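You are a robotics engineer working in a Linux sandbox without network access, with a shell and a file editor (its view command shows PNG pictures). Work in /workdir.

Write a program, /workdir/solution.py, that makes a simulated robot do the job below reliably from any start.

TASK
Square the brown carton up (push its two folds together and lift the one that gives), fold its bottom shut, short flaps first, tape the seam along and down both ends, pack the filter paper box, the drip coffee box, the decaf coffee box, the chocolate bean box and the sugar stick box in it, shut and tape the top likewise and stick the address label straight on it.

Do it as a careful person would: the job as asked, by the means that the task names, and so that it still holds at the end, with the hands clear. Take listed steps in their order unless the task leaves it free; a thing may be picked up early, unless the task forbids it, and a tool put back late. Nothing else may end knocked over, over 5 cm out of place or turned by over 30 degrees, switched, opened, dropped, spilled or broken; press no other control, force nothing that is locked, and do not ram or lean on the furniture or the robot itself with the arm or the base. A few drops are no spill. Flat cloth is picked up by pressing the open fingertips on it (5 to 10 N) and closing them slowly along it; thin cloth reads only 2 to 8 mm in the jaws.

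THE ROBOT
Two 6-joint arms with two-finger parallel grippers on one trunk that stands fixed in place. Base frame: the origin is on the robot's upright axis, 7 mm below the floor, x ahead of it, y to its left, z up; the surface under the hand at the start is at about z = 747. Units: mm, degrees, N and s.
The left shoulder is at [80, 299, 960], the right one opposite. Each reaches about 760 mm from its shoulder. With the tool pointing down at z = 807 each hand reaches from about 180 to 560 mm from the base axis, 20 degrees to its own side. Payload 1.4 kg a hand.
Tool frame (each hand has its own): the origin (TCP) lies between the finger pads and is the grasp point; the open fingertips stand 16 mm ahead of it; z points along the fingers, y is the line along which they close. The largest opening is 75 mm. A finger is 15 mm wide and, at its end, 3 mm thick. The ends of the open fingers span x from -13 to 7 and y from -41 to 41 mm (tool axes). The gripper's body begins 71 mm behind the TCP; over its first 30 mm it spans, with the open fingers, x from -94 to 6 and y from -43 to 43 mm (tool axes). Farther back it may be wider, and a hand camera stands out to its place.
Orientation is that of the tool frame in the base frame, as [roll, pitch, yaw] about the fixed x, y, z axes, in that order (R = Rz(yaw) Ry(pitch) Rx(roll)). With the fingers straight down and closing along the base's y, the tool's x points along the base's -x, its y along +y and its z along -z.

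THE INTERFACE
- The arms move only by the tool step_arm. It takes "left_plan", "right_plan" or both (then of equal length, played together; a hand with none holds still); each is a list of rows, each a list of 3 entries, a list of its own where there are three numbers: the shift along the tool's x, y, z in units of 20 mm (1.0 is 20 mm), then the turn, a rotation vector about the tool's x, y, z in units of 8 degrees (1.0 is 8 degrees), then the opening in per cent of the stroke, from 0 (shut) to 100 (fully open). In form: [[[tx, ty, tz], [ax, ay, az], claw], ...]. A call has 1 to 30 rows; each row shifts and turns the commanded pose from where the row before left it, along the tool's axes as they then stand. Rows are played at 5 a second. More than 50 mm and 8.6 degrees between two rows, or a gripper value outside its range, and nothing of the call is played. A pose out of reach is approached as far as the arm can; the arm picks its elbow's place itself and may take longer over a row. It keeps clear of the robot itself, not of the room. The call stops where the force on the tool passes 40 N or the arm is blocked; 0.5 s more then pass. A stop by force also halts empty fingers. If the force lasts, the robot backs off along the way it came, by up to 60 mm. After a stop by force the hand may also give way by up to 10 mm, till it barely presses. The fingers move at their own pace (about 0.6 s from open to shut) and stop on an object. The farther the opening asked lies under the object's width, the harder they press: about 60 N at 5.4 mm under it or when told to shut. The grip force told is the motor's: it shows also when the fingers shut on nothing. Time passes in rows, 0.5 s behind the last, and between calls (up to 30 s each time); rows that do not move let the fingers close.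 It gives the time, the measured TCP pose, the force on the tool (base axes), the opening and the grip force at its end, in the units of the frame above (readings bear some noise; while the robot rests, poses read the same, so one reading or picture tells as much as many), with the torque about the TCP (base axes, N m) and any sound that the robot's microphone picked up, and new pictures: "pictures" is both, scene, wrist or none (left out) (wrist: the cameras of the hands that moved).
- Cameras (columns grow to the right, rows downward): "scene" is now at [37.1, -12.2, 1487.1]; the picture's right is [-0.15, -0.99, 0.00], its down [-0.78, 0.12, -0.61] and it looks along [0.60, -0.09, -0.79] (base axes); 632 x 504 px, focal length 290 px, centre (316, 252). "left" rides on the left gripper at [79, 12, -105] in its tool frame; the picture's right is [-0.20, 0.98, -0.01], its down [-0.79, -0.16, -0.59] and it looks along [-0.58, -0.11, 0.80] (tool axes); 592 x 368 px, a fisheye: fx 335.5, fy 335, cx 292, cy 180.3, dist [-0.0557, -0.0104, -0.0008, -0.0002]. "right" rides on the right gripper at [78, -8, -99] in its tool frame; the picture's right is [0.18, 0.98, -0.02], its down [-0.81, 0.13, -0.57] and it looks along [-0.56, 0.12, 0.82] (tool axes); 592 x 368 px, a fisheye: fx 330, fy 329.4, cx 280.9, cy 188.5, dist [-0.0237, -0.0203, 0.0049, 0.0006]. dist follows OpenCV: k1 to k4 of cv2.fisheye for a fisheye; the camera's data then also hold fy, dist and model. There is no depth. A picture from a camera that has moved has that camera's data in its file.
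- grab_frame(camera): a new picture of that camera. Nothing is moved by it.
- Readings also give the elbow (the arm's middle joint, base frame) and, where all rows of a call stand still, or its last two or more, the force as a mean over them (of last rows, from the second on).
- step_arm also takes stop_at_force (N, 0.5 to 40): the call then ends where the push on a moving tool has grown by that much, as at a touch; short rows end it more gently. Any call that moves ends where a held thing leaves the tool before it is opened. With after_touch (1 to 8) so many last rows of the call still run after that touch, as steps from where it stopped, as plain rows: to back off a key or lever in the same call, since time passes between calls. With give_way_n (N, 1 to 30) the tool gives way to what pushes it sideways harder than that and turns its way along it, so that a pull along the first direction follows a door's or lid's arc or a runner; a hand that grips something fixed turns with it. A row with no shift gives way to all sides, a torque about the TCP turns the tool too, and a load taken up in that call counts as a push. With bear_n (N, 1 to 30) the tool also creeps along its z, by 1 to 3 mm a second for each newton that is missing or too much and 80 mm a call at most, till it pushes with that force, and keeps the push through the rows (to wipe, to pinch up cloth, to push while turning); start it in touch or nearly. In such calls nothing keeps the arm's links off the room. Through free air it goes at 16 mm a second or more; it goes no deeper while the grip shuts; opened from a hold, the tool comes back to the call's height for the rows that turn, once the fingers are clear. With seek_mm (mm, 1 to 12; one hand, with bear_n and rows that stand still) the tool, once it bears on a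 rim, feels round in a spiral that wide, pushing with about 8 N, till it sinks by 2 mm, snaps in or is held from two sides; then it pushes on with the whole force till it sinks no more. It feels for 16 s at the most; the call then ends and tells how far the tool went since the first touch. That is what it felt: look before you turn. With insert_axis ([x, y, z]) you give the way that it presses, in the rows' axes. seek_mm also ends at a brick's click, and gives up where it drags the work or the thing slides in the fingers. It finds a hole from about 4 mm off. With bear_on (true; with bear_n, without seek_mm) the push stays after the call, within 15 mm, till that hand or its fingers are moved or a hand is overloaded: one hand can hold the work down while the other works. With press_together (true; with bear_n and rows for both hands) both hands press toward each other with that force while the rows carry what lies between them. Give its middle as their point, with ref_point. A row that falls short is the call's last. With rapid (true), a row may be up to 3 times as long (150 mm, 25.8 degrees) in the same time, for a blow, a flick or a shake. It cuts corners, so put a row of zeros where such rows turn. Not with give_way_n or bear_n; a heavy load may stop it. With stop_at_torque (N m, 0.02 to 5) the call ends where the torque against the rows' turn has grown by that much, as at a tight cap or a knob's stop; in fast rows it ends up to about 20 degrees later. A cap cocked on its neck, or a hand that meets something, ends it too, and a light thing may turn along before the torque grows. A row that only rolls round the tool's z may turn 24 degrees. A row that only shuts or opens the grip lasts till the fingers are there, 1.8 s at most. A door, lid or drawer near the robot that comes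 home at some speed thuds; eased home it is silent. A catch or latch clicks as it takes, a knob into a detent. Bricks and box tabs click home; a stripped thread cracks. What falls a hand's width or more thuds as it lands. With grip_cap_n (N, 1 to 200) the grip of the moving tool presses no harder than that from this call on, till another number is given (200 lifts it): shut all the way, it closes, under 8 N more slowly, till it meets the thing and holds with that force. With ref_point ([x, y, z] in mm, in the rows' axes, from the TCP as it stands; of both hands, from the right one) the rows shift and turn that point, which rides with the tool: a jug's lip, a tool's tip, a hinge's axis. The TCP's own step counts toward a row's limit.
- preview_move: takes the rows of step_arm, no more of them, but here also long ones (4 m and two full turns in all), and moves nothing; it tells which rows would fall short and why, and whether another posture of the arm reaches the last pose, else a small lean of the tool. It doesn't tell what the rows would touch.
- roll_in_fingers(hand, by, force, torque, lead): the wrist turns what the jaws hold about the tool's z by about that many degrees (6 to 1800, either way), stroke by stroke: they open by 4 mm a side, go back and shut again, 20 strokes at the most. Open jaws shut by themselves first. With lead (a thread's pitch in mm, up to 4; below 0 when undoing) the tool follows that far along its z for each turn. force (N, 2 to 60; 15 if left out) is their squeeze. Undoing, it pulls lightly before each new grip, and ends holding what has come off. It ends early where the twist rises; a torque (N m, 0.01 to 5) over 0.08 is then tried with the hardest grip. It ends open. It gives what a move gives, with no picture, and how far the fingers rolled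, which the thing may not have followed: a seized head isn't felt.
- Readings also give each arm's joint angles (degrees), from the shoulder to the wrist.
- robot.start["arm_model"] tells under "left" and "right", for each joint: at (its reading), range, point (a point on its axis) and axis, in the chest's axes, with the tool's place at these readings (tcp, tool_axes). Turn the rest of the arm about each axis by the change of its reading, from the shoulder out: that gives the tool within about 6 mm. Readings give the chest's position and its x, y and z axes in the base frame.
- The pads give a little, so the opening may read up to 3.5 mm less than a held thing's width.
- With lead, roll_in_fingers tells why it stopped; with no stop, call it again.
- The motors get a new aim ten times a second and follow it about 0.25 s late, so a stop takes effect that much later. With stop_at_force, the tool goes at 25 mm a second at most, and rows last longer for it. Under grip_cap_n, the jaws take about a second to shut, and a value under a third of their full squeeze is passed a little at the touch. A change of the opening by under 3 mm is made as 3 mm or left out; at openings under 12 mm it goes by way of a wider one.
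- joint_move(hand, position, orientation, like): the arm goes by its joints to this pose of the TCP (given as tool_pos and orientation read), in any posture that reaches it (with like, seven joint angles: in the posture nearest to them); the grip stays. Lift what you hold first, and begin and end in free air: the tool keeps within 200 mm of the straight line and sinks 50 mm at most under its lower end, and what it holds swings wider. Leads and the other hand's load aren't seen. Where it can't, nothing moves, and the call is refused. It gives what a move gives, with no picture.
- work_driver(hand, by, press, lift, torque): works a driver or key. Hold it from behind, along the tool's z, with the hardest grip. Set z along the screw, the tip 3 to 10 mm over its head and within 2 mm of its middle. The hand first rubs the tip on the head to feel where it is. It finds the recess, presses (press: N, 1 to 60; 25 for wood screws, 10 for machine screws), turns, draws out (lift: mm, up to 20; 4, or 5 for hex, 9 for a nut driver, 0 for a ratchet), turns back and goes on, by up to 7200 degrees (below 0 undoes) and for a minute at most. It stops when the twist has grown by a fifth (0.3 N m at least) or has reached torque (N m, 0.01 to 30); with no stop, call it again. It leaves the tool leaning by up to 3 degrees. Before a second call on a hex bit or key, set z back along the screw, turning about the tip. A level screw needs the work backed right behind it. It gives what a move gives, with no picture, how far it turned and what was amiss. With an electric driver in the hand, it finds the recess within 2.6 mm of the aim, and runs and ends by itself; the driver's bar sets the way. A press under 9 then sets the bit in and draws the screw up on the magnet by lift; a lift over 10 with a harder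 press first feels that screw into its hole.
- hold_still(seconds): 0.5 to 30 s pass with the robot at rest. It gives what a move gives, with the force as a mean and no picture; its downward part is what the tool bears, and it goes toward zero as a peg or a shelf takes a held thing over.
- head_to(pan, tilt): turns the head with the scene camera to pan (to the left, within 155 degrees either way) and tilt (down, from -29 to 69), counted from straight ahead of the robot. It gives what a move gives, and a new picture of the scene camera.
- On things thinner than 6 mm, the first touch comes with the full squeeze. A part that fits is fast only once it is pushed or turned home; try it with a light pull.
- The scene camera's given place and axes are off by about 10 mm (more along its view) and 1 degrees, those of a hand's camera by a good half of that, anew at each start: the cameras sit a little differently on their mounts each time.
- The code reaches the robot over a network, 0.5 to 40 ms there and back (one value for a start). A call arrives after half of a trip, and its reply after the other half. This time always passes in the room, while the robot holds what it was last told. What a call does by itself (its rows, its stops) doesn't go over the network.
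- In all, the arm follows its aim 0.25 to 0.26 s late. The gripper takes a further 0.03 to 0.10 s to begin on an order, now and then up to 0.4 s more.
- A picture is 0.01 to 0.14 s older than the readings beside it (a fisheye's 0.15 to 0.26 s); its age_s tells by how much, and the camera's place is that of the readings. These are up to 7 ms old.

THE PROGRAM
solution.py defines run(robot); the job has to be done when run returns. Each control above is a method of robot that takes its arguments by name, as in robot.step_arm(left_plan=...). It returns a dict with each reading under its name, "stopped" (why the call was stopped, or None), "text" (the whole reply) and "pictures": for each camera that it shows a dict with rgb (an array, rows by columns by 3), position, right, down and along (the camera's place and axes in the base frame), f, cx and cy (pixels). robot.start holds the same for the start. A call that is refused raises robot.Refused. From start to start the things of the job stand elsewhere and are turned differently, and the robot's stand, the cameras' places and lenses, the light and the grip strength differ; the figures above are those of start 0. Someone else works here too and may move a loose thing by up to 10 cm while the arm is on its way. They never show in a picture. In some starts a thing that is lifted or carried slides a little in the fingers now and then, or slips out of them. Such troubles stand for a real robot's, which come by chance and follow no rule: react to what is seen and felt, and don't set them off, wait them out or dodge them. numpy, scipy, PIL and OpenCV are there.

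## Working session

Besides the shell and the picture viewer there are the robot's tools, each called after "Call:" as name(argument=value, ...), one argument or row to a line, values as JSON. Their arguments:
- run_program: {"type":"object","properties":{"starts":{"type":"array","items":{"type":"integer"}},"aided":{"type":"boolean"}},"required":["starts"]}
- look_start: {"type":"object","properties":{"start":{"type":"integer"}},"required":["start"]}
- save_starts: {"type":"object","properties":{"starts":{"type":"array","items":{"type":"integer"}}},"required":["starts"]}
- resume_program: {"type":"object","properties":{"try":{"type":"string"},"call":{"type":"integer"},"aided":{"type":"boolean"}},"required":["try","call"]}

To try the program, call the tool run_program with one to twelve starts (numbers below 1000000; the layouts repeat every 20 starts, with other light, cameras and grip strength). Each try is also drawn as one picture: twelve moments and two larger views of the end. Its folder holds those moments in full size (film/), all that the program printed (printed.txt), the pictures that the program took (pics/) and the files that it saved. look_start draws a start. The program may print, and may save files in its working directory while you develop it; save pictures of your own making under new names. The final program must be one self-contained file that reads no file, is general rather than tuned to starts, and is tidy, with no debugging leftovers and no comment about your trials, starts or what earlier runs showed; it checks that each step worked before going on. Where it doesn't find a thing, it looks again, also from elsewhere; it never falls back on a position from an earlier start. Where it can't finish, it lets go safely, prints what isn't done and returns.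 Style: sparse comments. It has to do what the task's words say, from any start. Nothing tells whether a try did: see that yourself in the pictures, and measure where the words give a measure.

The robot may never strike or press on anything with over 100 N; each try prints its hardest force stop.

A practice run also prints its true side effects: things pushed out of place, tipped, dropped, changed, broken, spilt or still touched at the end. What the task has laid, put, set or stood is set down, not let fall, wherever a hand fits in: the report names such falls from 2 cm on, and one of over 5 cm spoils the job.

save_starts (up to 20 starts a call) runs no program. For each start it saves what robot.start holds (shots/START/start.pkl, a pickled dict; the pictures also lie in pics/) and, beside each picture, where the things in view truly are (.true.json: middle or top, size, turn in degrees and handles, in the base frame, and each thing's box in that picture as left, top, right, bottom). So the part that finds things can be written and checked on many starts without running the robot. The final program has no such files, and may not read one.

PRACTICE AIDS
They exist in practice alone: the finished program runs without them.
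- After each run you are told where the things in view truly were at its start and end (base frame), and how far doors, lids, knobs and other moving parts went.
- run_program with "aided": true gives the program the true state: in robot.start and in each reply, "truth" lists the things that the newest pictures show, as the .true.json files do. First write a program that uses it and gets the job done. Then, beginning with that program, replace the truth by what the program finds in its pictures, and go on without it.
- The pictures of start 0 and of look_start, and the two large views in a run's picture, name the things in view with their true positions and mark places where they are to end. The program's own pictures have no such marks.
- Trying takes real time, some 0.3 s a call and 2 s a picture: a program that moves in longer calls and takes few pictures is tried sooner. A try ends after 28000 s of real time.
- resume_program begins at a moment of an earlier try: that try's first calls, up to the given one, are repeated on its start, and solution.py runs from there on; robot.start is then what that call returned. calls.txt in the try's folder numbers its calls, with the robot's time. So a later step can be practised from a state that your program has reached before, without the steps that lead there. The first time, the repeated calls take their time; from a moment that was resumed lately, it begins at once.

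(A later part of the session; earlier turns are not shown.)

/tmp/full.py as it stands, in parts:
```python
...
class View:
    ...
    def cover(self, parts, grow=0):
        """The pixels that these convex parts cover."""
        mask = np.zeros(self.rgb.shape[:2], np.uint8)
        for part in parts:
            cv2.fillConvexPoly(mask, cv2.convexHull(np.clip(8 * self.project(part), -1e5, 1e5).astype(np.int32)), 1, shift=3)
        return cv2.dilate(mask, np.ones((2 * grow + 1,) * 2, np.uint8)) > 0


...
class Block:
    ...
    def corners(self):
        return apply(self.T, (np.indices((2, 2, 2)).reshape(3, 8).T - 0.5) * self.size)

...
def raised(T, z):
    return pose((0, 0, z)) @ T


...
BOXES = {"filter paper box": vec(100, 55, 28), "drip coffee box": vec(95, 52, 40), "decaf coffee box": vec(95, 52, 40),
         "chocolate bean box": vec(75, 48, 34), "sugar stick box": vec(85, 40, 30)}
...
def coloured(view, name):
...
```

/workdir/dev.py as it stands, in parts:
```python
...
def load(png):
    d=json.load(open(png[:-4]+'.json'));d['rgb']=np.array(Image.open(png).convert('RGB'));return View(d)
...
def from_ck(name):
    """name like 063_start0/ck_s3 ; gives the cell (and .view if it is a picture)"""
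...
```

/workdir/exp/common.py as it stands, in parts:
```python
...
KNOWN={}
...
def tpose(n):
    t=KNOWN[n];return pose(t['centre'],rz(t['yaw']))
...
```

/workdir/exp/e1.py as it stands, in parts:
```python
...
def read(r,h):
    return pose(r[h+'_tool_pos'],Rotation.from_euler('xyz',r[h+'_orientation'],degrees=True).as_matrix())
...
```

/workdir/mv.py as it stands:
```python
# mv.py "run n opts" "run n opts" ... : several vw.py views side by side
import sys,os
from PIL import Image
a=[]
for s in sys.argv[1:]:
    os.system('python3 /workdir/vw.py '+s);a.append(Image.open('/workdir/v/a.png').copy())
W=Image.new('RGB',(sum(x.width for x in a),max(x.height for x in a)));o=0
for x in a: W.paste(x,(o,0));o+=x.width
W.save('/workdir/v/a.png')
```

View /workdir/v/a.png

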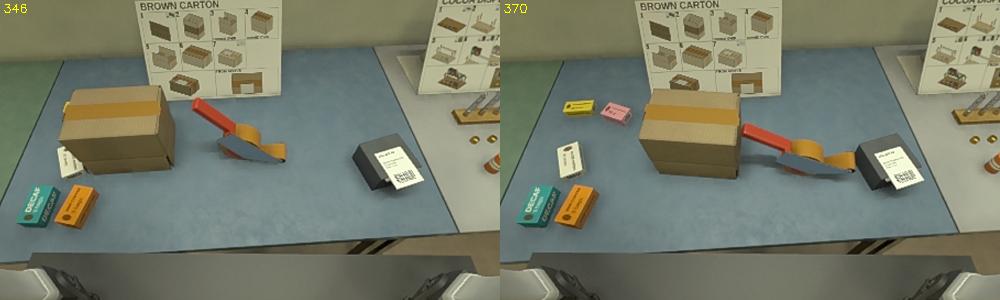

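```bash
cd /workdir && cat src/plan.py | sed -n 1,230p
```

```text
NOTHING = np.zeros((0, 4))


class Block:
    def __init__(self, T, size):
        self.T, self.size = T, np.asarray(size, float)

    def corners(self):
        return apply(self.T, (np.indices((2, 2, 2)).reshape(3, 8).T - 0.5) * self.size)

    def balls(self, step=35):
        grid = np.meshgrid(*[np.linspace(-s / 2, s / 2, 2 + int(s / step)) for s in self.size])
        return np.c_[apply(self.T, np.reshape(grid, (3, -1)).T), np.zeros(grid[0].size)]


class Solids:
    """Blocks and balls to keep clear of."""

    def __init__(self, blocks, balls=NOTHING):
        self.blocks, self.balls = list(blocks), balls
        self.axes = np.hstack([np.zeros((3, 0))] + [b.T[:3, :3] for b in blocks])
        self.middle = np.ravel([b.T[:3, 3] @ b.T[:3, :3] for b in blocks])
        self.half = np.ravel([b.size / 2 for b in blocks])

    def gaps(self, balls):
        near = np.full(len(balls), 1e3)
        if self.blocks:
            d = (np.abs(balls[:, :3] @ self.axes - self.middle) - self.half).reshape(len(balls), -1, 3)
            near = (np.sqrt((np.maximum(d, 0) ** 2).sum(2)) + np.minimum(d.max(2), 0)).min(1)
        if len(self.balls):
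            near = np.minimum(near, (cdist(balls[:, :3], self.balls[:, :3]) - self.balls[:, 3]).min(1))
        return near - balls[:, 3]

    def room(self, balls):
        return self.gaps(balls).min()


FINGER = np.array([[5, -14, 2], [-2, -14, 2], [5, -5, 2.5], [-9, -5, 2.5], [4, 5, 3], [-19, 5, 3], [3, 20, 4],
                   [-14, 20, 4], [-32, 20, 4], [0, 38, 7], [-25, 38, 7], [-50, 40, 7], [-6, 58, 13], [-30, 58, 13],
                   [-58, 58, 13], [-85, 61, 12]], float)
PALM = np.array([[x, y, -79, 11] for x in (-4, -44, -84) for y in (-33, 0, 33)]
                + [[-44, 0, -z, 31] for z in (105, 135, 166)]
                + [[-83, 0, -100, 14], [15, 0, -122, 9], [50, 0, -122, 9], [87, 0, -114, 24]], float)
EYE, PLATE = vec(40, 0, 1485), Block(pose((-60, 0, 880)), (420, 820, 24))
TRUNK = [Block(PLATE.T, PLATE.size + (38, 28, 36)), Block(pose((-20, 0, 1200)), (80, 80, 700)), Block(pose((-60, 0, 700)), (446, 820, 360))]


def moved(T, balls):
    return np.column_stack([apply(T, balls[:, :3]), balls[:, 3]])


def hand_balls(width):
    """Balls that fill a hand, from the fingertips back."""
    x, h, r = np.repeat(FINGER, 2, axis=0).T
    return np.vstack([np.c_[x, np.resize([1, -1], len(x)) * (width / 2 + r), -h, r], PALM])


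def arm_balls(hand, q, tool_balls, whole=False):
    shoulder, elbow, wrist, knuckle, T = chain(hand, q)
    plane = rz(-side(hand) * q[0])
    motor = knuckle + 0.15 * (wrist - knuckle) - np.outer((52, 76), plane @ ry(q[1] + q[2] + q[3])[:, 0])
    fore = wrist + np.outer((0, 0.2, 0.4, 0.6, 0.8), elbow - 60 * plane @ ry(q[1] + q[2])[:, 0] - wrist)
    upper = elbow + np.outer((0, 0.25, 0.5, 0.72, 0.94, 1.15), shoulder - elbow)
    links = np.column_stack([np.vstack([motor, fore, upper]), (34, 34, 38, 35, 35, 44, 48, 50, 44, 44, 46, 46, 46)])
    return np.vstack([moved(T, tool_balls), links if whole else links[:-3]])


def ease(hand, T, tool_balls, solids):
    """How far (mm) a pose is from the joints' limits, from the solids and from the arm's own root."""
    q, margin = solve_arm(hand, T)
    if margin < 0:
        return margin - 100
    balls = arm_balls(hand, q, tool_balls, whole=True)
    return min(3 * margin, solids.room(balls[:-3]), Solids([], balls[-6:]).room(balls[:len(tool_balls)]))


def search(score, low, high, enough=np.inf, samples=300, seeds=()):
    """The best score within the bounds, and where: random samples, then hill climbing from the best."""
    dice = np.random.default_rng(0)
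    low, high = np.array(low, float), np.array(high, float)
    starts = [np.array(s, float) for s in seeds] + list(dice.uniform(low, high, (samples, len(low))))
    found = []
    for best, v in sorted(((score(v), v) for v in starts), key=lambda o: -o[0])[:4]:
        for step in 0.15 * np.geomspace(1, 0.05, 40 * len(low)):
            if best >= enough:
                return best, v
            u = np.clip(v + dice.normal(0, step * (high - low)) * (dice.random(len(low)) < 0.6), low, high)
            value = score(u)
            if value > best:
                best, v = value, u
        found.append((best, v))
    return max(found, key=lambda o: o[0])


def best_of(options, score, enough):
    """The first option that scores enough, else the best one."""
    tried = []
    for option in options:
        tried.append((score(option), option))
        if tried[-1][0] >= enough:
            break
    return max(tried, key=lambda o: o[0])[1]


def route(hand, a, b, tool_balls, solids, margin=25):
    """Joint-space way from a to b that keeps clear; near its ends it may be as tight as they are."""
    ends = [(chain(hand, q)[-1], solids.room(arm_balls(hand, q, tool_balls)) - 2) for q in (a, b)]
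    weights = vec(1.3, 1.3, 1, 0.8, 0.7, 0.6)

    def free(p, q):
        n = 2 + int(np.abs((q - p) * weights).max() / 2.5)
        for s in sorted(np.linspace(0, 1, n), key=lambda s: abs(s - 0.5)):
            T = chain(hand, p + s * (q - p))[-1]
            need = min([margin] + [c + 0.15 * np.dot(gap(T, E), (1, 2)) for E, c in ends])
            balls = arm_balls(hand, p + s * (q - p), tool_balls, whole=True)
            if solids.room(balls[:-3]) < need or Solids([], balls[-6:]).room(balls[:len(tool_balls)]) < 0:
                return False
        return True

    if free(a, b):
        return [b]
    for lift, share in itertools.product((5, 30, 60, 100), (0.5, 0.3, 0.7, 0.1, 0.9)):
        T, places = chain(hand, a + share * (b - a))[-1], np.array([E[:3, 3] for E, _ in ends])
        q, slack = solve_arm(hand, pose((*(1 - share, share) @ places[:, :2], places[:, 2].max() + lift), T[:3, :3]))
        if slack > 3 and free(a, q) and free(q, b):
            return [q, b]
    dice = np.random.default_rng(0)
    low, high = np.maximum(LIMITS[:, 0], (-70, -45, 30, -80, 0, -118)) + 4, LIMITS[:, 1] - 4
    trees = [[[a]], [[b]]]
    for attempt in range(900):
        near, far = trees[attempt % 2], trees[1 - attempt % 2]
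        stem = near[dice.integers(len(near)) if attempt > 20 else 0]
        q = stem[-1] + dice.choice((0.3, 1, 1)) * (dice.uniform(0, 0.5) * (far[0][0] - stem[-1])
                                                   + dice.normal((0, -6, -4, 0, 0, 0), 12))
        if dice.random() < 0.35:
            q = solve_arm(hand, raised(chain(hand, stem[-1])[-1] @ nudge(dice.normal(0, 6, 6)), dice.uniform(10, 150)))[0]
        q = np.clip(q, low, high)
        if not free(stem[-1], q):
            continue
        near.append(stem + [q])
        for twig in sorted(far, key=lambda t: np.linalg.norm((t[-1] - q) * weights))[:2]:
            if free(q, twig[-1]):
                way = (near[-1] + twig[::-1])[::-1 if attempt % 2 else 1]
                short, i = [], 0
                while i < len(way) - 1:
                    i = next(j for j in range(len(way) - 1, i, -1) if j == i + 1 or free(way[i], way[j]))
                    short.append(way[i])
                return short
    if margin > 5:
        return route(hand, a, b, tool_balls, solids, margin / 2.3)
    raise Trouble("the %s arm finds no free way" % hand)


def tip(p, R):
    """The tool pose that has the fingertips at p."""
    return pose(p, R) @ pose((0, 0, -16))


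def raised(T, z):
    return pose((0, 0, z)) @ T


def slant(bearing, tilt, spin):
    """Tool axes: fingers down, the camera turned by spin from the robot's side, then tipped toward a bearing."""
    return rz(bearing) @ ry(-tilt) @ rz(spin - bearing) @ DOWN


def heading(T):
    return math.degrees(math.atan2(T[1, 0], T[0, 0]))


class Cell(Rig):
    """The robot among the things that it knows of."""

    def __init__(self, robot):
        super().__init__(robot)
        self.table, self.edges = None, None
        self.blocks = {"trunk": TRUNK}
        self.held = {h: NOTHING for h in HANDS}
        self.holding = {h: None for h in HANDS}
        self.flat = self.carton = self.card_light = self.gun_home = self.label = None
        self.gun_grip = self.label_grip = self.taken_at = self.doubted = self.lost_over_carton = None
        self.felt = {}
        self.packed, self.taped, self.loosened, self.label_laid = [], [False, False], False, False

    def solids(self, *skip, beside=None):
        blocks = [b for name, group in self.blocks.items() if name not in skip for b in group]
        if beside is None:
            return Solids(blocks)
        h = other(beside)
        balls = arm_balls(h, solve_arm(h, self.at(h))[0], self.tool_balls(h), whole=True)
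        told = moved(FOOTING[beside], self.told_balls(h, Goal(self.aim(h), push=self.arms[h].push[:3])))
        return Solids(blocks, np.vstack([balls + (0, 0, 0, 8), told + (0, 0, 0, 15)]))

    def told_balls(self, hand, goal):
        """Where the robot's own guard against collisions takes the arm to be."""
        return moved(inv(FOOTING[hand]), arm_balls(hand, self.arms[hand].strained(goal), PALM, whole=True))

    def apart(self, stage, balls=PALM):
        """The room between the two arms at these goals."""
        left, right = (arm_balls(h, solve_arm(h, stage[h].T)[0], balls, whole=True) for h in HANDS)
        told = [self.told_balls(h, stage[h]) for h in HANDS]
        return min(1.5 * Solids([], left).room(right), Solids([], told[0]).room(told[1]) - 25)

    def inland(self, points):
        """How far these points lie inside the table's edges."""
        return -(points[..., :2] @ self.edges[:, :2].T + self.edges[:, 2]).max(-1)

    def tool_balls(self, hand, width=0):
        return np.vstack([hand_balls(max(self.opening(hand), width)), self.held[hand]])

    def hold(self, hand, name=None, balls=NOTHING, weight=0.0, middle=(0, 0, 0)):
        self.holding[hand], self.held[hand], self.arms[hand].load = name, balls, (weight, np.array(middle, float))

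    def travel(self, hand, T, width=None, speed=200, **kw):
        self.arms[hand].motor_angles(T)
        way = route(hand, solve_arm(hand, self.aim(hand))[0], solve_arm(hand, T)[0], self.tool_balls(hand, width or 0),
                    self.solids(beside=hand))
        return self.move({hand: [Goal(chain(hand, q)[-1], width) for q in way]}, joints=True, speed=speed, **kw)

    def rest(self, *hands):
        for h in hands or HANDS:
            T = chain(h, vec(*PARK))[-1]
            if not self.holding[h] and gap(T, self.aim(h))[0] > 15:
                self.travel(h, T)
                if gap(self.at(h), T)[0] > 9:
                    note('  RESYNC', h, gap(self.at(h), T))
                    self.resync(h)
```

```bash
cd /workdir && for f in runs/0[67]*_start*/log.txt runs/080_start*/log.txt; do grep -H 'TROUBLE.*left the tool' $f; done | sed 's/runs.//; s/.log.txt:TROUBLE stopped in//; s/: the held thing left the tool; the commanded pose is now the measured one//; s/:[0-9]*//g' | cut -c1-140; echo; for r in 070 071 072 073 074 075 076 077 078 079 080; do echo -n "$r: "; for d in runs/${r}_start*; do [ -f $d/log.txt ] && echo -n "${d##*start}($(grep -c '^STEP' $d/log.txt)) "; done; echo; done
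```

```text
066_start0 row 6 (left hand) make_room clear_boxes <genexpr> shift_box
075_start4 row 6 (left hand) pack_boxes pack_box travel move
078_start16 row 6 (right hand) tape_seam run_tape start_tape move
078_start8 row 2 (left hand) make_room clear_boxes <genexpr> shift_box
078_start8 row 10 (left hand) pack_boxes pack_box travel move
079_start19 row 18 (left hand) pack_boxes pack_box travel move
079_start233 row 6 (left hand) pack_boxes pack_box travel move
079_start233 row 17 (left hand) pack_boxes pack_box travel move
079_start5 row 30 (left hand) tape_seam run_tape move play
080_start233 row 6 (left hand) tape_seam run_tape move play
080_start241 row 4 (right hand) tape_seam pass_gun travel move
080_start5 row 6 (left hand) make_room clear_boxes <genexpr> shift_box
080_start5 row 5 (left hand) make_room clear_boxes <genexpr> shift_box
080_start5 row 1 (left hand) make_room clear_boxes <genexpr> shift_box

070: 12(0) 
071: 1(5) 12(5) 2(4) 8(5) 
072: 12(0) 
073: 12(0) 
074: 12(12) 15(5) 2(5) 4(8) 
075: 15(11) 2(11) 4(11) 7(12) 
076: 4(2) 
077: 4(1) 
078: 1(12) 10(6) 12(12) 16(6) 18(12) 19(6) 3(12) 4(12) 5(8) 6(11) 8(12) 9(12) 
079: 10(12) 16(6) 19(8) 220(11) 222(12) 227(12) 233(8) 234(10) 235(12) 237(9) 5(6) 6(12) 
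080: 16(12) 19(10) 220(8) 222(12) 233(6) 234(12) 237(12) 241(6) 244(12) 248(8) 251(12) 5(8) 
```

```bash
cd /workdir && cat src/boxes.py
```

```text
# Across, along and above the table, in the carton: one at its left end, two side by side at its right, two on top.
SLOTS = dict(zip(BOXES, ((0, 53, 7), (-15, -55, 7), (17, -55, 7), (0, 45, 35), (14, -50, 47))))
SQUEEZE = dict(zip(BOXES, (11, 20, 20, 20, 20)))
WEIGHTS = dict(zip(BOXES, (0.5, 2, 2, 1.5, 1.2)))


def box_grip(size, along, pitch, flip=0):
    return pose((0, 0, 0), rz(180 * (flip > 0))) @ pose((along, 0, max(21 - size[2] / 2, size[2] / 2 - 13)), ry(-pitch) @ DOWN)


def packed_block(carton, name):
    x, y, z = SLOTS[name]
    return Block(carton.place @ pose((-48 if name == "drip coffee box" else x, y, z + BOXES[name][2] / 2), rz(90)), BOXES[name])


def way_in(carton, name, roll, side_mid, shift, lean_mid, lean_top):
    """Poses of a box from above the carton down to its slot."""
    (x, y, z), size = SLOTS[name], BOXES[name]
    z += size[2] / 2 + size[1] / 2 * abs(math.sin(math.radians(roll)))
    top = HIGH + FLAP + 28 + size[2] / 2
    marks, keys = (z + 15, (z + top) / 2, top), np.transpose([(x, y, roll), (side_mid, y + shift, lean_mid), (0, y + shift, lean_top)])
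    steps = [[np.interp(h, marks, key) for key in keys] + [h] for h in np.r_[np.linspace(top, z + 15, 7), z]]
    return [carton.place @ pose((x, y, h), ry(-lean) @ rz(-90)) for x, y, lean, h in steps]


def packing_plan(cell, carton, name, reach=lambda along, pitch: np.inf):
    size, balls = BOXES[name], hand_balls(BOXES[name][1] + 4)
    packed = [packed_block(carton, n) for n in list(BOXES)[:list(BOXES).index(name)]]
    solids, shaft = Solids(carton.shaft() + packed + cell.blocks["table"]), Solids(carton.shaft())
    corners = Block(np.eye(4), size).balls(200)

    def score(v):
        value, grip = reach(*v[:2]), box_grip(size, *v[:2])
        for B, slack, mouth in zip(way_in(carton, name, *v[2:])[::-1], (6, 6, 4, 2, 0, 0, 0, 0), (9, 9, 6, 3, 0, -3, -3, 0)):
            if value > -40:
                value = min(value, ease("left", B @ grip, balls, solids) + slack, shaft.room(moved(B, corners)) + mouth)
        return value - abs(v[2]) / 8 - abs(v[0]) * WEIGHTS[name] / 30

    x, end = SLOTS[name][0], size[0] / 2 - 11
    seeds = [(along, pitch, 0, x / 2, -SLOTS[name][1] / 7, 0, 10) for along, pitch in ((10, 42), (-25, 15), (end, -6))]
    value, v = search(score, (-end, -25, -16, -30, -15, -15, -15), (end, 48, 16, 30, 15, 15, 30), 14, 100, seeds)
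    return value, v[:2], way_in(carton, name, *v[2:])


def canted(B, size, roll):
    """A box tipped on one long edge, as it is held when the hand leans to the side."""
    return B @ pose((0, 0, (np.abs(rx(roll)[2]) @ size - size[2]) / 2), rx(roll))


def grasp_ease(cell, hand, name, more=()):
    """A measure of how well the hand gets at this box when it lies at B."""
    size, solids = cell.blocks[name][0].size, Solids(cell.solids(name, "table").blocks + list(more))
    balls = hand_balls(size[1] + 18)

    def measure(B, along, pitch, flip, roll=0):
        T = canted(B, size, roll) @ box_grip(size, along, pitch, flip)
        value = ease(hand, T, balls, solids)
        return (value if value < -100 else min(value, ease(hand, raised(T, 50), balls, solids))) - abs(roll) / 4

    return measure


GRASPS = (-26, -25, -1, -12), (26, 48, 1, 12)


def best_grasp(measure, B):
    return search(lambda v: measure(B, *v), *GRASPS, 12, 80)


def take_box(cell, hand, name, along, pitch, flip, roll=0):
    B, size = cell.blocks[name][0].T, cell.blocks[name][0].size
    grip = box_grip(size, along, pitch, flip)
    cell.travel(hand, raised(canted(B, size, roll) @ grip, 50), size[1] + 20)
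    cell.settle(hand)
    T = cell.taken_at = canted(confirm_box(cell, hand, name), size, roll) @ grip
    cell.move({hand: [raised(T, 40), raised(T, 2)]}, speed=50)
    cell.dry_width = size[1]
    cell.grip(hand, 0, grip_cap_n=SQUEEZE[name])
    cell.felt.clear()
    if abs(cell.opening(hand) - size[1]) > 5:
        cell.felt[name] = cell.opening(hand)
        let_go(cell, hand, size[1] + 20)
        raise Trouble("the %s hand missed the %s" % (hand, name))
    del cell.blocks[name]
    cell.hold(hand, name, Block(inv(grip), size).balls(), WEIGHTS[name], inv(grip)[:3, 3])
    cell.go(hand, raised(T, 50), speed=60)
    bstate(cell, name, cell.at(hand) @ inv(grip), hand)


def let_go(cell, hand, width, way=UP):
    cell.hold(hand)
    cell.grip(hand, width)
    clear = pose(35 * way) @ cell.aim(hand)
    cell.move({hand: [clear, raised(clear, 50 - 35 * way[2])]}, speed=80, grip_cap_n=200)


def put_back(cell, hand):
    cell.travel(hand, raised(cell.taken_at, 50), speed=150)
    cell.go(hand, cell.taken_at, speed=40, dwell=1)
    let_go(cell, hand, cell.opening(hand) + 18)


def shift_box(cell, name, zone):
    """Sets a box down flat and clear of the zone, where the left hand can take it as packing needs."""
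    B, size, plans = cell.blocks[name][0].T, cell.blocks[name][0].size, []
    carton = Carton(spot(cell, *BENCH), 3)
    grasp, later = packing_plan(cell, carton, name)[1], grasp_ease(cell, "left", name, [carton.block])
    others, zone, toppled = cell.solids(name, "table"), Solids(zone), size[2] > BOXES[name][2]

    def place(v):
        return raised(spot(cell, *v[-3:]), size[2] / 2)

    def laid(v):
        return canted(place(v), size, v[5] + toppled * math.copysign(54, v[5]))

    def fit(v):
        outline = Block(place(v), size + (0, toppled * size[2], 0)).balls(25)
        return min(others.room(outline) - 15, zone.room(outline) + 8, (cell.inland(outline).min() - 5) / 3, later(place(v), *grasp, 0))

    spots = [(x, y, yaw) for x in range(240, 640, 50) for y in range(280, 640, 50) for yaw in range(-100, 101, 25)]
    spots = sorted(spots, key=fit)[-40:]
    for hand in HANDS:
        measure = grasp_ease(cell, hand, name)

        def score(v):
            value = measure(B, *v[:4])
            if value < -100:
                return value
            above = Solids(cell.blocks["table"]).room(moved(laid(v) @ box_grip(size, *v[:2], v[4]), hand_balls(size[1] + 18)))
            return min(value + 6, measure(laid(v), *v[:2], v[4]) - abs(v[5]) / 4, fit(v), above + 20)

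        value, first = best_grasp(measure, B)
        if value > -3:
            seeds = [np.r_[first, flip, 0, s] for s in spots for flip in (-1, 1)]
            plans.append(search(score, GRASPS[0] + (-1, -8, 200, 150, -130), GRASPS[1] + (1, 8, 660, 640, 130), 14, 0, seeds) + (hand,))
    value, v, hand = max(plans, key=lambda plan: plan[0], default=(-1, None, None))
    if value < 3:
        return False
    note('shift', name, hand, round(value), v.round())
    take_box(cell, hand, name, *v[:4])
    T = laid(v) @ box_grip(size, *v[:2], v[4])
    cell.travel(hand, raised(T, 50), speed=150)
    cell.go(hand, T, speed=40, dwell=1)
    let_go(cell, hand, size[1] + 18, laid(v)[:3, 2])
    cell.blocks[name] = [lying(cell, v[-3:], BOXES[name])]
    bstate(cell, name, place(v))
    return True


def pushed(block, point, normal, length):
    """Where a box slides to when a smooth finger pushes square onto its side at this point."""
    B, spread = block.T, np.sum(block.size[:2] ** 2) / 4.5
    finger, step = apply(B, point), -length / 8 * B[:3, :3] @ normal
    for i in range(8):
        n = B[:3, :3] @ normal
        lever = np.cross(finger + i * step - B[:3, 3], n)[2]
        turn = step @ n / (spread + lever ** 2)
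        B = pose(B[:3, 3] + turn * spread * n, rz(math.degrees(turn * lever)) @ B[:3, :3])
        yield B


def fetch_box(cell, name):
    """Hooks a box that is out of reach, or hemmed in, and draws it to a better place."""
    block, fist = cell.blocks[name][0], hand_balls(0)
    outline, own = Block(np.eye(4), block.size).balls(25), Solids([block])
    solids, others = cell.solids(name), cell.solids(name, "table")
    tight, bearing = min(10, others.room(moved(block.T, outline)) - 2), math.degrees(math.atan2(*(block.T[:3, 3] - foot("left"))[1::-1]))

    def worth(B):
        way = B[:2, 3] - foot("left")[:2]
        far, reach = np.linalg.norm(way), min(545 + 140 * abs(unit(way) @ B[:2, 0]), 665)
        return -max(far - reach, 260 - far, 0) - max(far - 640, 0) + 2 * min(others.room(moved(B, outline)) - 25, 0)

    def stroke(v):
        face, R = rz(90 * int(v[0])), rz(bearing) @ slant(*v[2:])
        point = face @ (np.abs(face.T @ block.size) * (0.5, 0.6 * (v[0] % 1 - 0.5), 0.5))
        touch = tip(apply(block.T, point) - 12 * R[:, 2] / R[2, 2], R)
        return [pose(s * block.T[:3, :3] @ face[:, 0]) @ touch for s in (24, 4 - v[1])], list(pushed(block, point, face[:, 0], v[1]))

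    def score(v):
        (first, last), places = stroke(v)
        clear = min([0, own.room(moved(first, fist)) - 4]
                    + [ease("left", raised(T, z), fist, solids) - 2 for T in (first, last) for z in (0, 30)])
        if clear < -90:
            return 10 * clear
        clear = min([clear, cell.inland(moved(places[-1], outline)).min() - 10] + [others.room(moved(B, outline)) - tight for B in places])
        return 10 * clear + worth(places[-1]) - v[1] / 10 - v[3] / 20 - max(gap(block.T, places[-1])[1] - 25, 0)

    seeds = list(itertools.product(np.arange(0.25, 4, 0.5), [30], (-20, 0, 20), (20, 45, 58), (-90, 90)))
    value, v = search(score, (0, 5, -50, 5, -125), (3.999, 60, 50, 66, 125), samples=200, seeds=seeds)
    (first, last), places = stroke(v)
    note('fetch', name, round(worth(block.T)), round(value), v.round(1), places[-1][:2, 3].round(), round(heading(places[-1])))
    if value < worth(block.T) + 3:
        return False
    cell.travel("left", raised(first, 30), 0)
    cell.settle("left")
    confirm_box(cell, "left", name)
    back = blend(last, first, 12 / (20 + v[1]))
    cell.move({"left": [first, Goal(last, push=WEIGHTS[name] * unit(last[:3, 3] - first[:3, 3]) / 2), back, raised(back, 35)]}, speed=40)
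    cell.blocks[name] = [Block(places[-1], block.size)]
    bstate(cell, name, places[-1])
    return True


def clear_boxes(cell, zone, urgent=None):
    """Moves the boxes out of the zone, and those that the standing carton would put out of reach."""
    standing = [Carton(spot(cell, *BENCH), 3).block]

    def in_the_way(name, zone):
        return Solids(zone).room(cell.blocks[name][0].balls(25)) < -8

    def awkward(name):
        return best_grasp(grasp_ease(cell, "left", name, standing), cell.blocks[name][0].T)[0] < 3

    for _ in range(16):
        see_boxes(cell)
        waiting = sorted((n for n in BOXES if in_the_way(n, zone) or awkward(n)), key=lambda n: cell.blocks[n][0].T[0, 3])
        stuck = [n for n in waiting if not urgent or in_the_way(n, urgent)]
        if not any(shift_box(cell, n, zone) for n in waiting) and not any(fetch_box(cell, n) for n in stuck):
            break
    note('left', [(n[:5], in_the_way(n, zone)) for n in waiting])


def backstop(cell, y, beside):
    """The right fist against the carton's near wall, clear of the left hand at these poses, and the pose before it."""
    fist, solids, body = hand_balls(0), cell.solids("carton"), Solids([cell.carton.block])

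    def poses(v):
        return [cell.carton.place @ tip((-WIDE / 2 - off, y, 60), slant(*v)) for off in (3, 28)]

    def score(v):
        apart = [cell.apart({"left": Goal(L), "right": Goal(poses(v)[0])}) for L in beside]
        return min(10 * body.room(moved(poses(v)[0], fist[8:])), *apart, *(ease("right", T, fist, solids) for T in poses(v)))

    value, v = search(score, (10, 40, -180), (70, 85, 180), 25, 60)
    note('stop', round(value), v)
    return poses(v)


def shove_box(cell, name):
    """Pushes a packed box against the near wall, to make room beside it, while the other hand keeps the carton from sliding."""
    carton, (x, y, z), size = cell.carton, SLOTS[name], BOXES[name]
    fist, solids = hand_balls(0), Solids(carton.shaft())
    first, last = x + size[1] / 2 + 16, size[1] + BOARD + 3 - WIDE / 2

    def way(v):
        marks = (first, z + size[2] + 14, 3), (first, z + 18, 3), (last, z + 14, -v[1]), (last + 12, z + size[2] + 14, -v[1] / 2)
        return [carton.place @ tip((a, y + v[2], h), ry(-lean) @ rz(-90) @ ry(-v[0]) @ DOWN) for a, h, lean in marks]

    value, v = search(lambda v: min([12] + [ease("left", T, fist, solids) for T in way(v)]) - abs(v[2]) / 2 - abs(v[1] - 10) / 4,
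                      (0, 0, -5), (50, 14, 15), 11.5, 60)
    note('shove', round(value), v)
    over, down, home, back = way(v)
    stop, before = backstop(cell, y, (over, home))
    cell.travel("right", before, 0)
    cell.go("right", stop, speed=40)
    cell.move({"left": [over, down]}, speed=40)
    show(cell, 'down'); bstate(cell, name, carton.place)
    across = carton.place[:3, 0]
    for force in (2.5, 4, 5.5):
        cell.move({"left": Goal(home, push=-force * across), "right": Goal(stop, push=(force - 1) * across)}, speed=40, dwell=2)
        show(cell, 'shoved'); bstate(cell, name, carton.place)
        if across @ (cell.at("left") - home - cell.at("right") + stop)[:3, 3] < 4:
            break
    cell.move({"left": [home, back], "right": stop}, speed=40)
    cell.go("right", before, speed=60)
    cell.rest("right")


def pack_box(cell, name):
    best = packing_plan(cell, cell.carton, name)[0]
    for attempt in range(6):
        see_boxes(cell)
        if name in cell.packed:
            return
        B, measure = cell.blocks[name][0].T, grasp_ease(cell, "left", name)
        value, grasp, way = packing_plan(cell, cell.carton, name, lambda *g: 2 + max(measure(B, *g, flip) for flip in (-1, 1)))
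        note('pack', name, round(best), grasp, round(value))
        ready = cell.blocks[name][0].size[2] == BOXES[name][2] and value > min(best - 2.5, 7) - attempt / 2
        if ready or attempt == 5 or not (shift_box(cell, name, []) or fetch_box(cell, name)):
            break
    take_box(cell, "left", name, *grasp, max((-1, 1), key=lambda flip: measure(B, *grasp, flip)))
    way = [B @ box_grip(BOXES[name], *grasp) for B in way]
    cell.travel("left", way[0], speed=150)
    cell.settle("left")
    confirm_carton(cell)
    cell.move({"left": way[1:]}, speed=50, dwell=1)
    show(cell, 'in', 'left')
    if cell.at("left")[2, 3] > way[-1][2, 3] + 12:
        cell.move({"left": way[-2::-1]}, speed=70)
        raise Trouble("the %s does not go down into its place" % name)
    cell.hold("left")
    cell.packed.append(name)
    cell.grip("left", BOXES[name][1] + 8)
    if name == "drip coffee box":
        cell.move({"left": way[-2:-5:-1]}, speed=70)
        cell.grip("left", 0, grip_cap_n=200)
        bstate(cell, name, cell.carton.place)
        shove_box(cell, name)
        way = way[:-2]
    cell.move({"left": way[-2::-1]}, speed=70, grip_cap_n=200)
    bstate(cell, name, cell.carton.place)
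```

```bash
cd /workdir && cat > /tmp/a.py <<'E'
import pickle,glob
for r,ns in (('080_start233',(269,346,370)),('079_start5',None),('080_start241',(265,280))):
    L=sorted(int(f.split('_v')[1][:-4]) for f in glob.glob(f'runs/{r}/ck_v*.pkl'))
    for n in ns or L[-18::6]:
        k=pickle.load(open(f'runs/{r}/ck_v{n}.pkl','rb'))['known']
        print(r,n,[(x,{a:b for a,b in t.items() if a in('centre','yaw','tilt','size')}) for x,t in k.items() if 'gun' in x])
E
python3 /tmp/a.py; ./lg 079 5 5 | tail -12;  python3 mv.py "080_start233 346 c=480,-80,780 z=3.5 s=400,300 draw=0" "080_start233 370 c=450,-130,780 z=3.5 s=400,300 draw=0" "079_start5 9999 c=450,-130,780 z=2 s=400,300 draw=0"
```

```text
080_start233 269 [('red tape gun', {'centre': [466.0, -186.0, 770.0], 'size': [307.0, 125.0, 58.0], 'yaw': 15.0, 'tilt': 0})]
080_start233 346 [('red tape gun', {'centre': [464.0, 44.0, 828.0], 'size': [307.0, 125.0, 58.0], 'yaw': -95.0, 'tilt': 90})]
080_start233 370 [('red tape gun', {'centre': [417.0, -107.0, 818.0], 'size': [307.0, 125.0, 58.0], 'yaw': -91.0, 'tilt': 90})]
079_start5 369 [('red tape gun', {'centre': [331.0, -15.0, 1190.0], 'size': [307.0, 125.0, 58.0], 'yaw': 2.0, 'tilt': 80})]
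079_start5 419 [('red tape gun', {'centre': [493.0, -359.0, 766.0], 'size': [307.0, 125.0, 58.0], 'yaw': -10.0, 'tilt': 0})]
079_start5 450 [('red tape gun', {'centre': [333.0, -14.0, 1187.0], 'size': [307.0, 125.0, 58.0], 'yaw': 1.0, 'tilt': 81})]
080_start241 265 [('red tape gun', {'centre': [430.0, -232.0, 769.0], 'size': [307.0, 125.0, 58.0], 'yaw': 4.0, 'tilt': 0})]
080_start241 280 [('red tape gun', {'centre': [453.0, -182.0, 769.0], 'size': [307.0, 125.0, 58.0], 'yaw': -18.0, 'tilt': 0})]
 !call 498 heard: snap, rip
13
wall t=1018 l[459 -197 882] e[3 0 6] F[-2 -3 -2] o22 r[417 84 926] e[1 -2 -2] F[0 -2 16] o0 C[394 133 864] y-91 t90 bbf=90 bw=88 fbf=91 lbf=98 rbf=101
 !call 507 stopped in row 30 (left hand): the held thing left the tool; the commanded pose is now the heard: snap, thud
TROUBLE stopped in row 30 (left hand): the held thing left the tool tape_seam:2493 run_tape:1931 move:383 play:2596
carton@513 1 [468 283] -17 off [1 153] -16 shear 0 [90 90] err [-3 11] 1
steady 0 70 [2.3 60 -63.2 115.9 70 148.1]
TROUBLE the left hand cannot get at the carton's end tape_seam:2490 to_bench:1465 move_carton:1423 fist_plan:1415
carton@514 1 [468 281] -18 off [1 -1] -1 shear 0 [90 90] err [-2 9] 0
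steady 8 70 [2.2 59.7 -59.2 108.4 68.8 121.1]
TROUBLE the left hand cannot get at the carton's end tape_seam:2490 to_bench:1465 move_carton:1423 fist_plan:1415
GAVE UP
```

View /workdir/v/a.png

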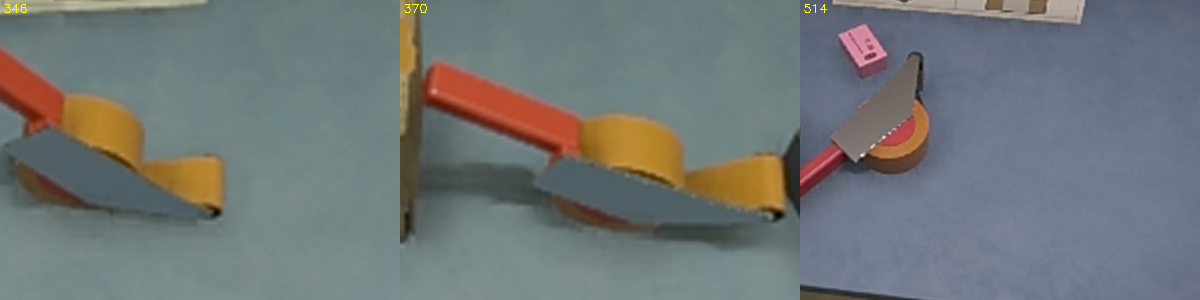

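```bash
cd /workdir && W=130 ./lg 080 220 1 1; W=130 ./lg 080 220 6 7 | cut -c1-130; echo =====; W=130 ./lg 080 248 1 1;  W=130 ./lg 080 248 6 7 | grep -v '^moved\|^carton@'
```

```text
STEP 1 make room call 55 t 73 12:07 cpu 10
shift chocolate left 24 [-10 24 -1 11 -1 0 490 430 100]
 hover [1 1] 0 1.0
 choco [3 -2 -15] -1 tilt 7 
 choco [6 -1 0] 0
shift drip left 19 [-18 28 -1 -3 -1 -3 375 446 -11]
 hover [2 1] -1 0.97
 drip [5 1 2] 0 tilt 2 
 drip [7 3 0] 1
shift decaf left 19 [-3 33 -1 -11 -1 0 590 430 75]
 hover [3 -2] 0 1.0
 decaf [4 2 -6] 2 tilt 9 
 decaf [9 -1 0] 1
fetch filter -46 -3 [3.1 25.4 20.1 15.5 58.7] [637 111] -65
 hover [0 1] 0 1.0
 filte [2 4 0] -1
left [('filte', np.True_)]
dragged t=206 l[396 147 762] e[-10 3 -4] F[1 -4 8] o40 r[436 -69 764] e[0 3 -1] F[-1 -2 5] o40 bw=178 
fetch filter -1 -2 [0 5 20.2 25.8 105.9] [637 113] -68
left [('filte', np.True_)]
STEP 6 turn it top up call 368 t 712 12:22 cpu 97
carton@369 1 [465 137] 1 off [0 -1] 0 shear 0 [90 90] err [-1 1] 1
moved t=735 l[450 261 877] e[0 -2 6] F[0 3 2] o0 r[440 6 871] e[-1 -1 1] F[-1 -5 1] o0 C[461 133 892] y-90 t180 bbf=90 bw=88 fbf=9
carton@384 2 [459 131] 0 off [-2 -5] 2 shear 0 [0 0] err [-3 1] 0 tilt 180
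moved t=767 l[455 264 840] e[1 0 6] F[-1 4 1] o0 r[444 6 839] e[0 -1 7] F[-2 -6 2] o0 C[538 128 789] y-93 t90 bw=88 lbf=95 rbf=99 
carton@399 3 [460 131] -3 off [-1 -4] -1 shear 0 [2 1] err [0 2] 0
fetch filter -32 -23 [4 6.2 37.1 21.1 105.4] [588 76] 71
 hover [4 -2] -39 0.98
TROUBLE the filter is not where it was turn_top_up:2506 clear_boxes:2178 fetch_box:2156
carton@417 3 [461 131] -3 off [1 0] 0 shear 0 [3 2] err [0 2] 0
fetch filter -30 -29 [1 10.1 -6.8 8.6 107.9] [588 65] 70
left [('filte', np.True_)]
STEP 7 pack the boxes call 426 t 833 12:25 cpu 120
carton@428 3 [461 131] -3 off [0 0] 0 shear 0 [2 2] err [0 2] 0
pack filter 7 [0.1 13.8] -117
fetch filter -33 -32 [1 11.1 -8.6 10.1 107.6] [590 65] 68
TROUBLE the left hand cannot reach [594 75 829] pack_boxes:2513 pack_box:2241 take_box:2032 travel:837
carton@439 3 [461 131] -3 off [0 0] 0 shear 0 [3 2] err [0 2] 0
pack filter 6 [39 30.4] -116
fetch filter -27 -16 [4 6.2 35.3 20.4 105] [588 76] 73
 hover [4 0] -42 0.97
 filte [48 -39 -14] 41
pack filter 6 [0 12.9] -117
fetch filter -31 -21 [4 6.2 36.7 21.1 104.3] [589 78] 71
 hover [4 -1] -42 0.98
 filte [47 -38 -14] 43
pack filter 6 [0 16.4] -116
fetch filter -27 -17 [4 6.2 35.3 20.4 105] [588 78] 73
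 hover [4 0] -43 0.97
 filte [46 -40 -14] 41
pack filter 6 [0.1 14.3] -117
fetch filter -32 -31 [1 30.1 -14.4 10.1 108.6] [584 49] 71
TROUBLE the left hand cannot reach [595 77 829] pack_boxes:2513 pack_box:2241 take_box:2032 travel:837
carton@505 3 [461 131] -3 off [0 0] 0 shear 0 [2 2] err [0 2] 0
pack filter 7 [39 30.4] -116
fetch filter -27 -16 [4 6 33.9 19.9 106.3] [588 77] 73
 hover [5 -1] -40 0.98
 filte [47 -40 -14] 41
pack filter 7 [0 12.4] -117
fetch filter -33 -24 [4 5 39.6 21.4 108.3] [591 77] 71
 hover [-4 1] -42 0.96
 filte [48 -35 -14] 43
pack filter 7 [0 15.5] -117
fetch filter -29 -18 [4 6.3 35.9 21 103.6] [589 78] 72
 hover [-1 0] -51 0.96
 filte [46 -39 -14] 42
pack filter 7 [39 32.1] -116
fetch filter -25 -14 [4 6.8 35.9 20.4 103.8] [587 77] 74
 hover [6 0] -44 0.97
 filte [47 -41 -14] 40
pack filter 7 [0.1 14.1] -116
fetch filter -29 -19 [4 6.2 34.6 20.5 104.3] [588 78] 72
 hover [4 0] -42 0.98
 filte [47 -39 -14] 42
pack filter 7 [0 16.3] -117
TROUBLE the left hand cannot reach [593 75 829] pack_boxes:2513 pack_box:2241 take_box:2032 travel:837
carton@607 3 [461 131] -3 off [0 0] 0 shear 0 [2 2] err [0 2] 0
pack filter 7 [39 37] -114
fetch filter -19 -15 [0.9 15.1 -44.3 19.2 -65.4] [586 62] 74
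 hover [27 -26] 16 0.62
TROUBLE the filter is not where it was pack_boxes:2513 pack_box:2239 fetch_box:2156 confirm_box:1309
GAVE UP
=====
STEP 1 make room call 55 t 72 12:07 cpu 10
left [('sugar', np.False_), ('filte', np.True_), ('choco', np.True_), ('decaf', np.True_)]
dragged t=112 l[404 140 773] e[-2 -3 -2] F[4 -1 6] o40 r[448 -76 774] e[11 -4 0] F[-1 1 6] o40 C[412 115 747] y-80 t0 bw=178 
fetch sugar -80 -14 [3.4 60 -0.7 5.9 -2.4] [424 517] 16
 hover [16 -3] 4 -0.75
TROUBLE the sugar is not where it was make_room:2487 clear_boxes:2178 fetch_box:2156
fetch sugar -80 -13 [3.5 60 32.5 5 -9] [425 518] 17
 hover [13 -1] 5 -0.75
 sugar [-88 -140 -1] 52
shift sugar left 24 [-12 14 0 10 -1 0 440 430 0]
 hover [-1 2] 1 0.99
 sugar [4 -1 -6] -1 tilt 4 
 sugar [2 2 -1] -1
fetch sugar -80 -104 [1.6 60 7.7 9.3 -16.6] [448 479] 27
fetch filter -130 -14 [4 55.8 -16.2 56.3 -91.7] [614 -18] 102
 hover [-2 6] -8 0.95
 filte [11 13 -1] -11
shift filter left 7 [26 -20 1 12 -1 0 540 475 -96]
 hover [1 -2] -1 1.0
 filte [-1 0 -5] 2
 filte [-4 0 -1] 1
fetch sugar -80 -109 [1 5 4.8 5.1 -18.7] [424 531] 18
fetch chocolate -34 -3 [4 17.9 5.6 33.8 123] [677 186] 116
 hover [-1 2] 1 1.0
 choco [-4 1 -1] 5
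shift chocolate left 20 [-5 48 -1 8 -1 0 440 380 -25]
 hover [-1 0] 1 0.99
 choco [1 0 1] -2 tilt 6 
 choco [14 -14 6] -3
fetch sugar -80 -112 [1.4 60 -30.7 5 -18.2] [441 478] 15
fetch decaf -54 -5 [1.8 25.3 -3.1 42.2 -100.4] [698 347] -43
 hover [1 1] 1 0.91
 decaf [-2 -11 -1] -7
shift decaf left 15 [0 48 -1 12 -1 -3 632 411 50]
 hover [-1 5] 6 0.93
 decaf [-2 -2 -7] -1 tilt 1 
 decaf [2 -2 -1] -1
shift sugar left 3 [-26 42 0 0 -1 0 346 380 77]
 hover [268 -133] -66 0.0
TROUBLE the sugar is not where it was make_room:2487 clear_boxes:2178 shift_box:2099
fetch sugar -80 -96 [1.4 60 4.2 15.9 -17.3] [441 476] 15
left [('sugar', np.False_)]
STEP 6 turn it top up call 441 t 914 12:28 cpu 192
fetch sugar -80 -92 [1.5 60 38.7 7.9 -17.3] [441 475] 15
left [('sugar', np.False_)]
STEP 7 pack the boxes call 475 t 993 12:30 cpu 209
pack filter 6 [39 -7.7] 6
 hover [-4 1] -2 1.0
TROUBLE the left hand missed the filter pack_boxes:2513 pack_box:2241 take_box:2042
pack filter 6 [39 48] -107
shift filter left 10 [-13 32 1 11 1 1 540 470 -103]
 hover [18 7] 14 0.97
TROUBLE the left hand cannot reach [599 471 812] pack_boxes:2513 pack_box:2239 shift_box:2099 take_box:2035
pack filter 6 [39 48] -108
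shift filter left 10 [-13 32 1 11 1 1 540 470 -103]
 hover [14 10] 15 0.97
TROUBLE the left hand cannot reach [603 472 812] pack_boxes:2513 pack_box:2239 shift_box:2099 take_box:2035
pack filter 6 [39 48] -107
shift filter left 10 [-13 32 1 11 1 1 540 470 -103]
 hover [8 7] 13 0.96
TROUBLE the left hand cannot reach [599 471 812] pack_boxes:2513 pack_box:2239 shift_box:2099 take_box:2035
GAVE UP
```

```bash
cd /workdir && python3 vw.py 080_start248 from=55 | cut -c1-700; python3 mv.py "080_start248 60 c=480,300,750 z=1.6 s=480,320" "080_start248 479 c=480,330,750 z=1.8 s=480,320" "080_start220 60 c=520,200,750 z=1.6 s=480,320" "080_start220 400 c=520,200,750 z=1.8 s=480,320"; cat mv.py
```

```text
55 56 57 58 59 60 63 69 70 75l 78 79 80 81 82 85l 89 94l 105 110l 114 118l 130 135l 139 144l 155 160l 164 169l 180 184l 186 187 188 189 190 191 192 193 194 195 198 219 222 225 238 241 244 253 256 266 267 270 282 286 314 317 329 330 332r 344l 345 355r 356 360 417r 418 428l 429 440 441 442 445 457 460 472 473 476 477 482l 488 489 494l 496 497 502l 504 505 510l
# mv.py "run n opts" "run n opts" ... : several vw.py views side by side
import sys,os
from PIL import Image
a=[]
for s in sys.argv[1:]:
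    os.system('python3 /workdir/vw.py '+s);a.append(Image.open('/workdir/v/a.png').copy())
W=Image.new('RGB',(sum(x.width for x in a),max(x.height for x in a)));o=0
for x in a: W.paste(x,(o,0));o+=x.width
W.save('/workdir/v/a.png')
```

View /workdir/v/a.png

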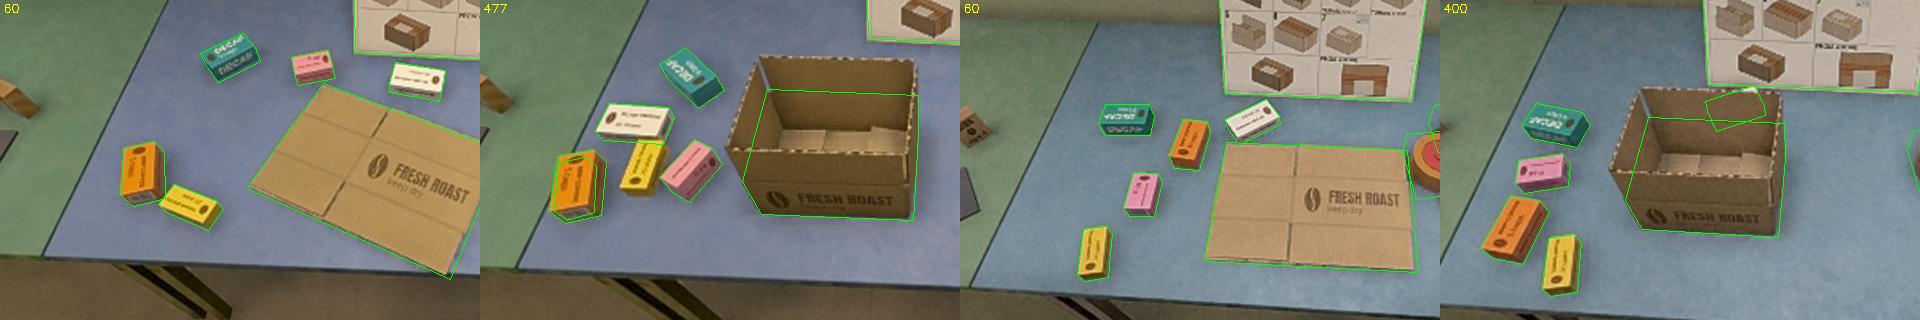

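```bash
cd /workdir && cat dev.py | head -50; cat > /tmp/a.py <<'E'
exec(open('/workdir/dev.py').read())
for n in (60,70,477):
    c=from_ck(f'080_start248/ck_v{n}');v=c.view;coloured(v,'red')
    for name in ('drip coffee box','sugar stick box'):
        t=KNOWN[name];m=v.cover([Block(raised(tpose(name),BOXES[name][2]/2),(25,25,0)).corners()])
        h=np.angle(v.tint[m],deg=True);print(n,name,np.percentile(h,(10,50,90)).round(),np.percentile(abs(v.tint[m]),(10,50,90)).round(2).tolist(),np.median(v.rgb[m],0))
print(v.white)
E
python3 /tmp/a.py
```

```text
import sys,pickle,json,glob,os
for f in open('/workdir/src/ORDER').read().split():
    exec(open(f'/workdir/src/{f}.py').read())
from PIL import Image
np.set_printoptions(precision=2,suppress=True,linewidth=200)
def load(png):
    d=json.load(open(png[:-4]+'.json'));d['rgb']=np.array(Image.open(png).convert('RGB'));return View(d)
def tile(ims,cols,out='/workdir/v/a.png'):
    h=max(i.shape[0] for i in ims);w=max(i.shape[1] for i in ims)
    cols=min(cols,len(ims))
    W=np.zeros((h*((len(ims)+cols-1)//cols),w*cols,3),np.uint8)
    for k,i in enumerate(ims):
        if i.ndim==2:i=np.dstack([i]*3)
        W[(k//cols)*h:(k//cols)*h+i.shape[0],(k%cols)*w:(k%cols)*w+i.shape[1]]=i
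    Image.fromarray(W).save(out)

def note(*a): print(*a)
class FakeRobot:
    def __init__(s,n): s.start=pickle.load(open(f'/workdir/shots/{n}/start.pkl','rb'))
def load_views(f):
    out=[]
    for d in pickle.load(open(f,'rb')):
        v=View.__new__(View);v.__dict__.update(d);out.append(v)
    return out
def true_things(s):
    return {t['name']:t for c in ('scene','left','right') for t in json.load(open(f'/workdir/shots/{s}/pics/000_{c}.true.json'))['things']}

def ortho(v,F,xr,yr,z,s=3,grid=20):
    X,Y=np.meshgrid(np.arange(xr[0],xr[1],1/s),np.arange(yr[1],yr[0],-1/s))
    P=apply(F,np.dstack([X,Y,np.full_like(X,z)]))
    uv=v.project(P).astype(np.float32)
    im=cv2.remap(v.rgb,uv[...,0],uv[...,1],cv2.INTER_CUBIC)
    im=(255*(im/255.)**0.7).astype(np.uint8)
    if grid:
        for x in range(-(-xr[0]//grid)*grid,xr[1],grid):
            cv2.putText(im,str(x),(int((x-xr[0])*s)-10,10),0,0.35,(255,255,0))
            for y in range(-(-yr[0]//grid)*grid,yr[1],grid):
                cv2.circle(im,(int((x-xr[0])*s),int((yr[1]-y)*s)),1,(0,255,0),-1)
                cv2.putText(im,str(y),(0,int((yr[1]-y)*s)+4),0,0.35,(255,255,0))
    return im
def use_cal(s):
    d=pickle.load(open(f'/workdir/cal/{s}.pkl','rb'))
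    for h in HANDS: ZERO[h],_,FOOTING[h]=d[h]
    return d
def layout(s,boxes=True):
    K=json.load(open(f'/workdir/cal/{s}_truth.json'))
    if isinstance(K,list): K={t['name']:t for t in K}
    K={**true_things(s),**K}
    tp=lambda n:pose(K[n]['centre'],rz(K[n]['yaw']))
    c=Cell.__new__(Cell);c.table=min(t['foot_top_z'][0] for n,t in K.items() if n.endswith('box'))
60 drip coffee box [-75. -74. -72.] [1.81, 2.0, 2.17] [191.  96.   4.]
60 sugar stick box [-85. -85. -85.] [1.4, 1.48, 1.93] [227.5 181.   28. ]
70 drip coffee box [-75. -74. -72.] [1.78, 1.99, 2.17] [192.  96.   4.]
70 sugar stick box [-86. -85. -85.] [1.38, 1.47, 1.92] [226. 181.  28.]
477 drip coffee box [-75. -73. -72.] [1.71, 1.96, 2.13] [195.5  98.    4. ]
477 sugar stick box [-85. -85. -85.] [1.39, 1.55, 1.95] [223.5 177.   29. ]
(np.complex64(0.10274267-0.15084314j), np.float32(101.71655), np.complex64(-0.18341637+0.32897902j), np.float32(0.3720767))
```

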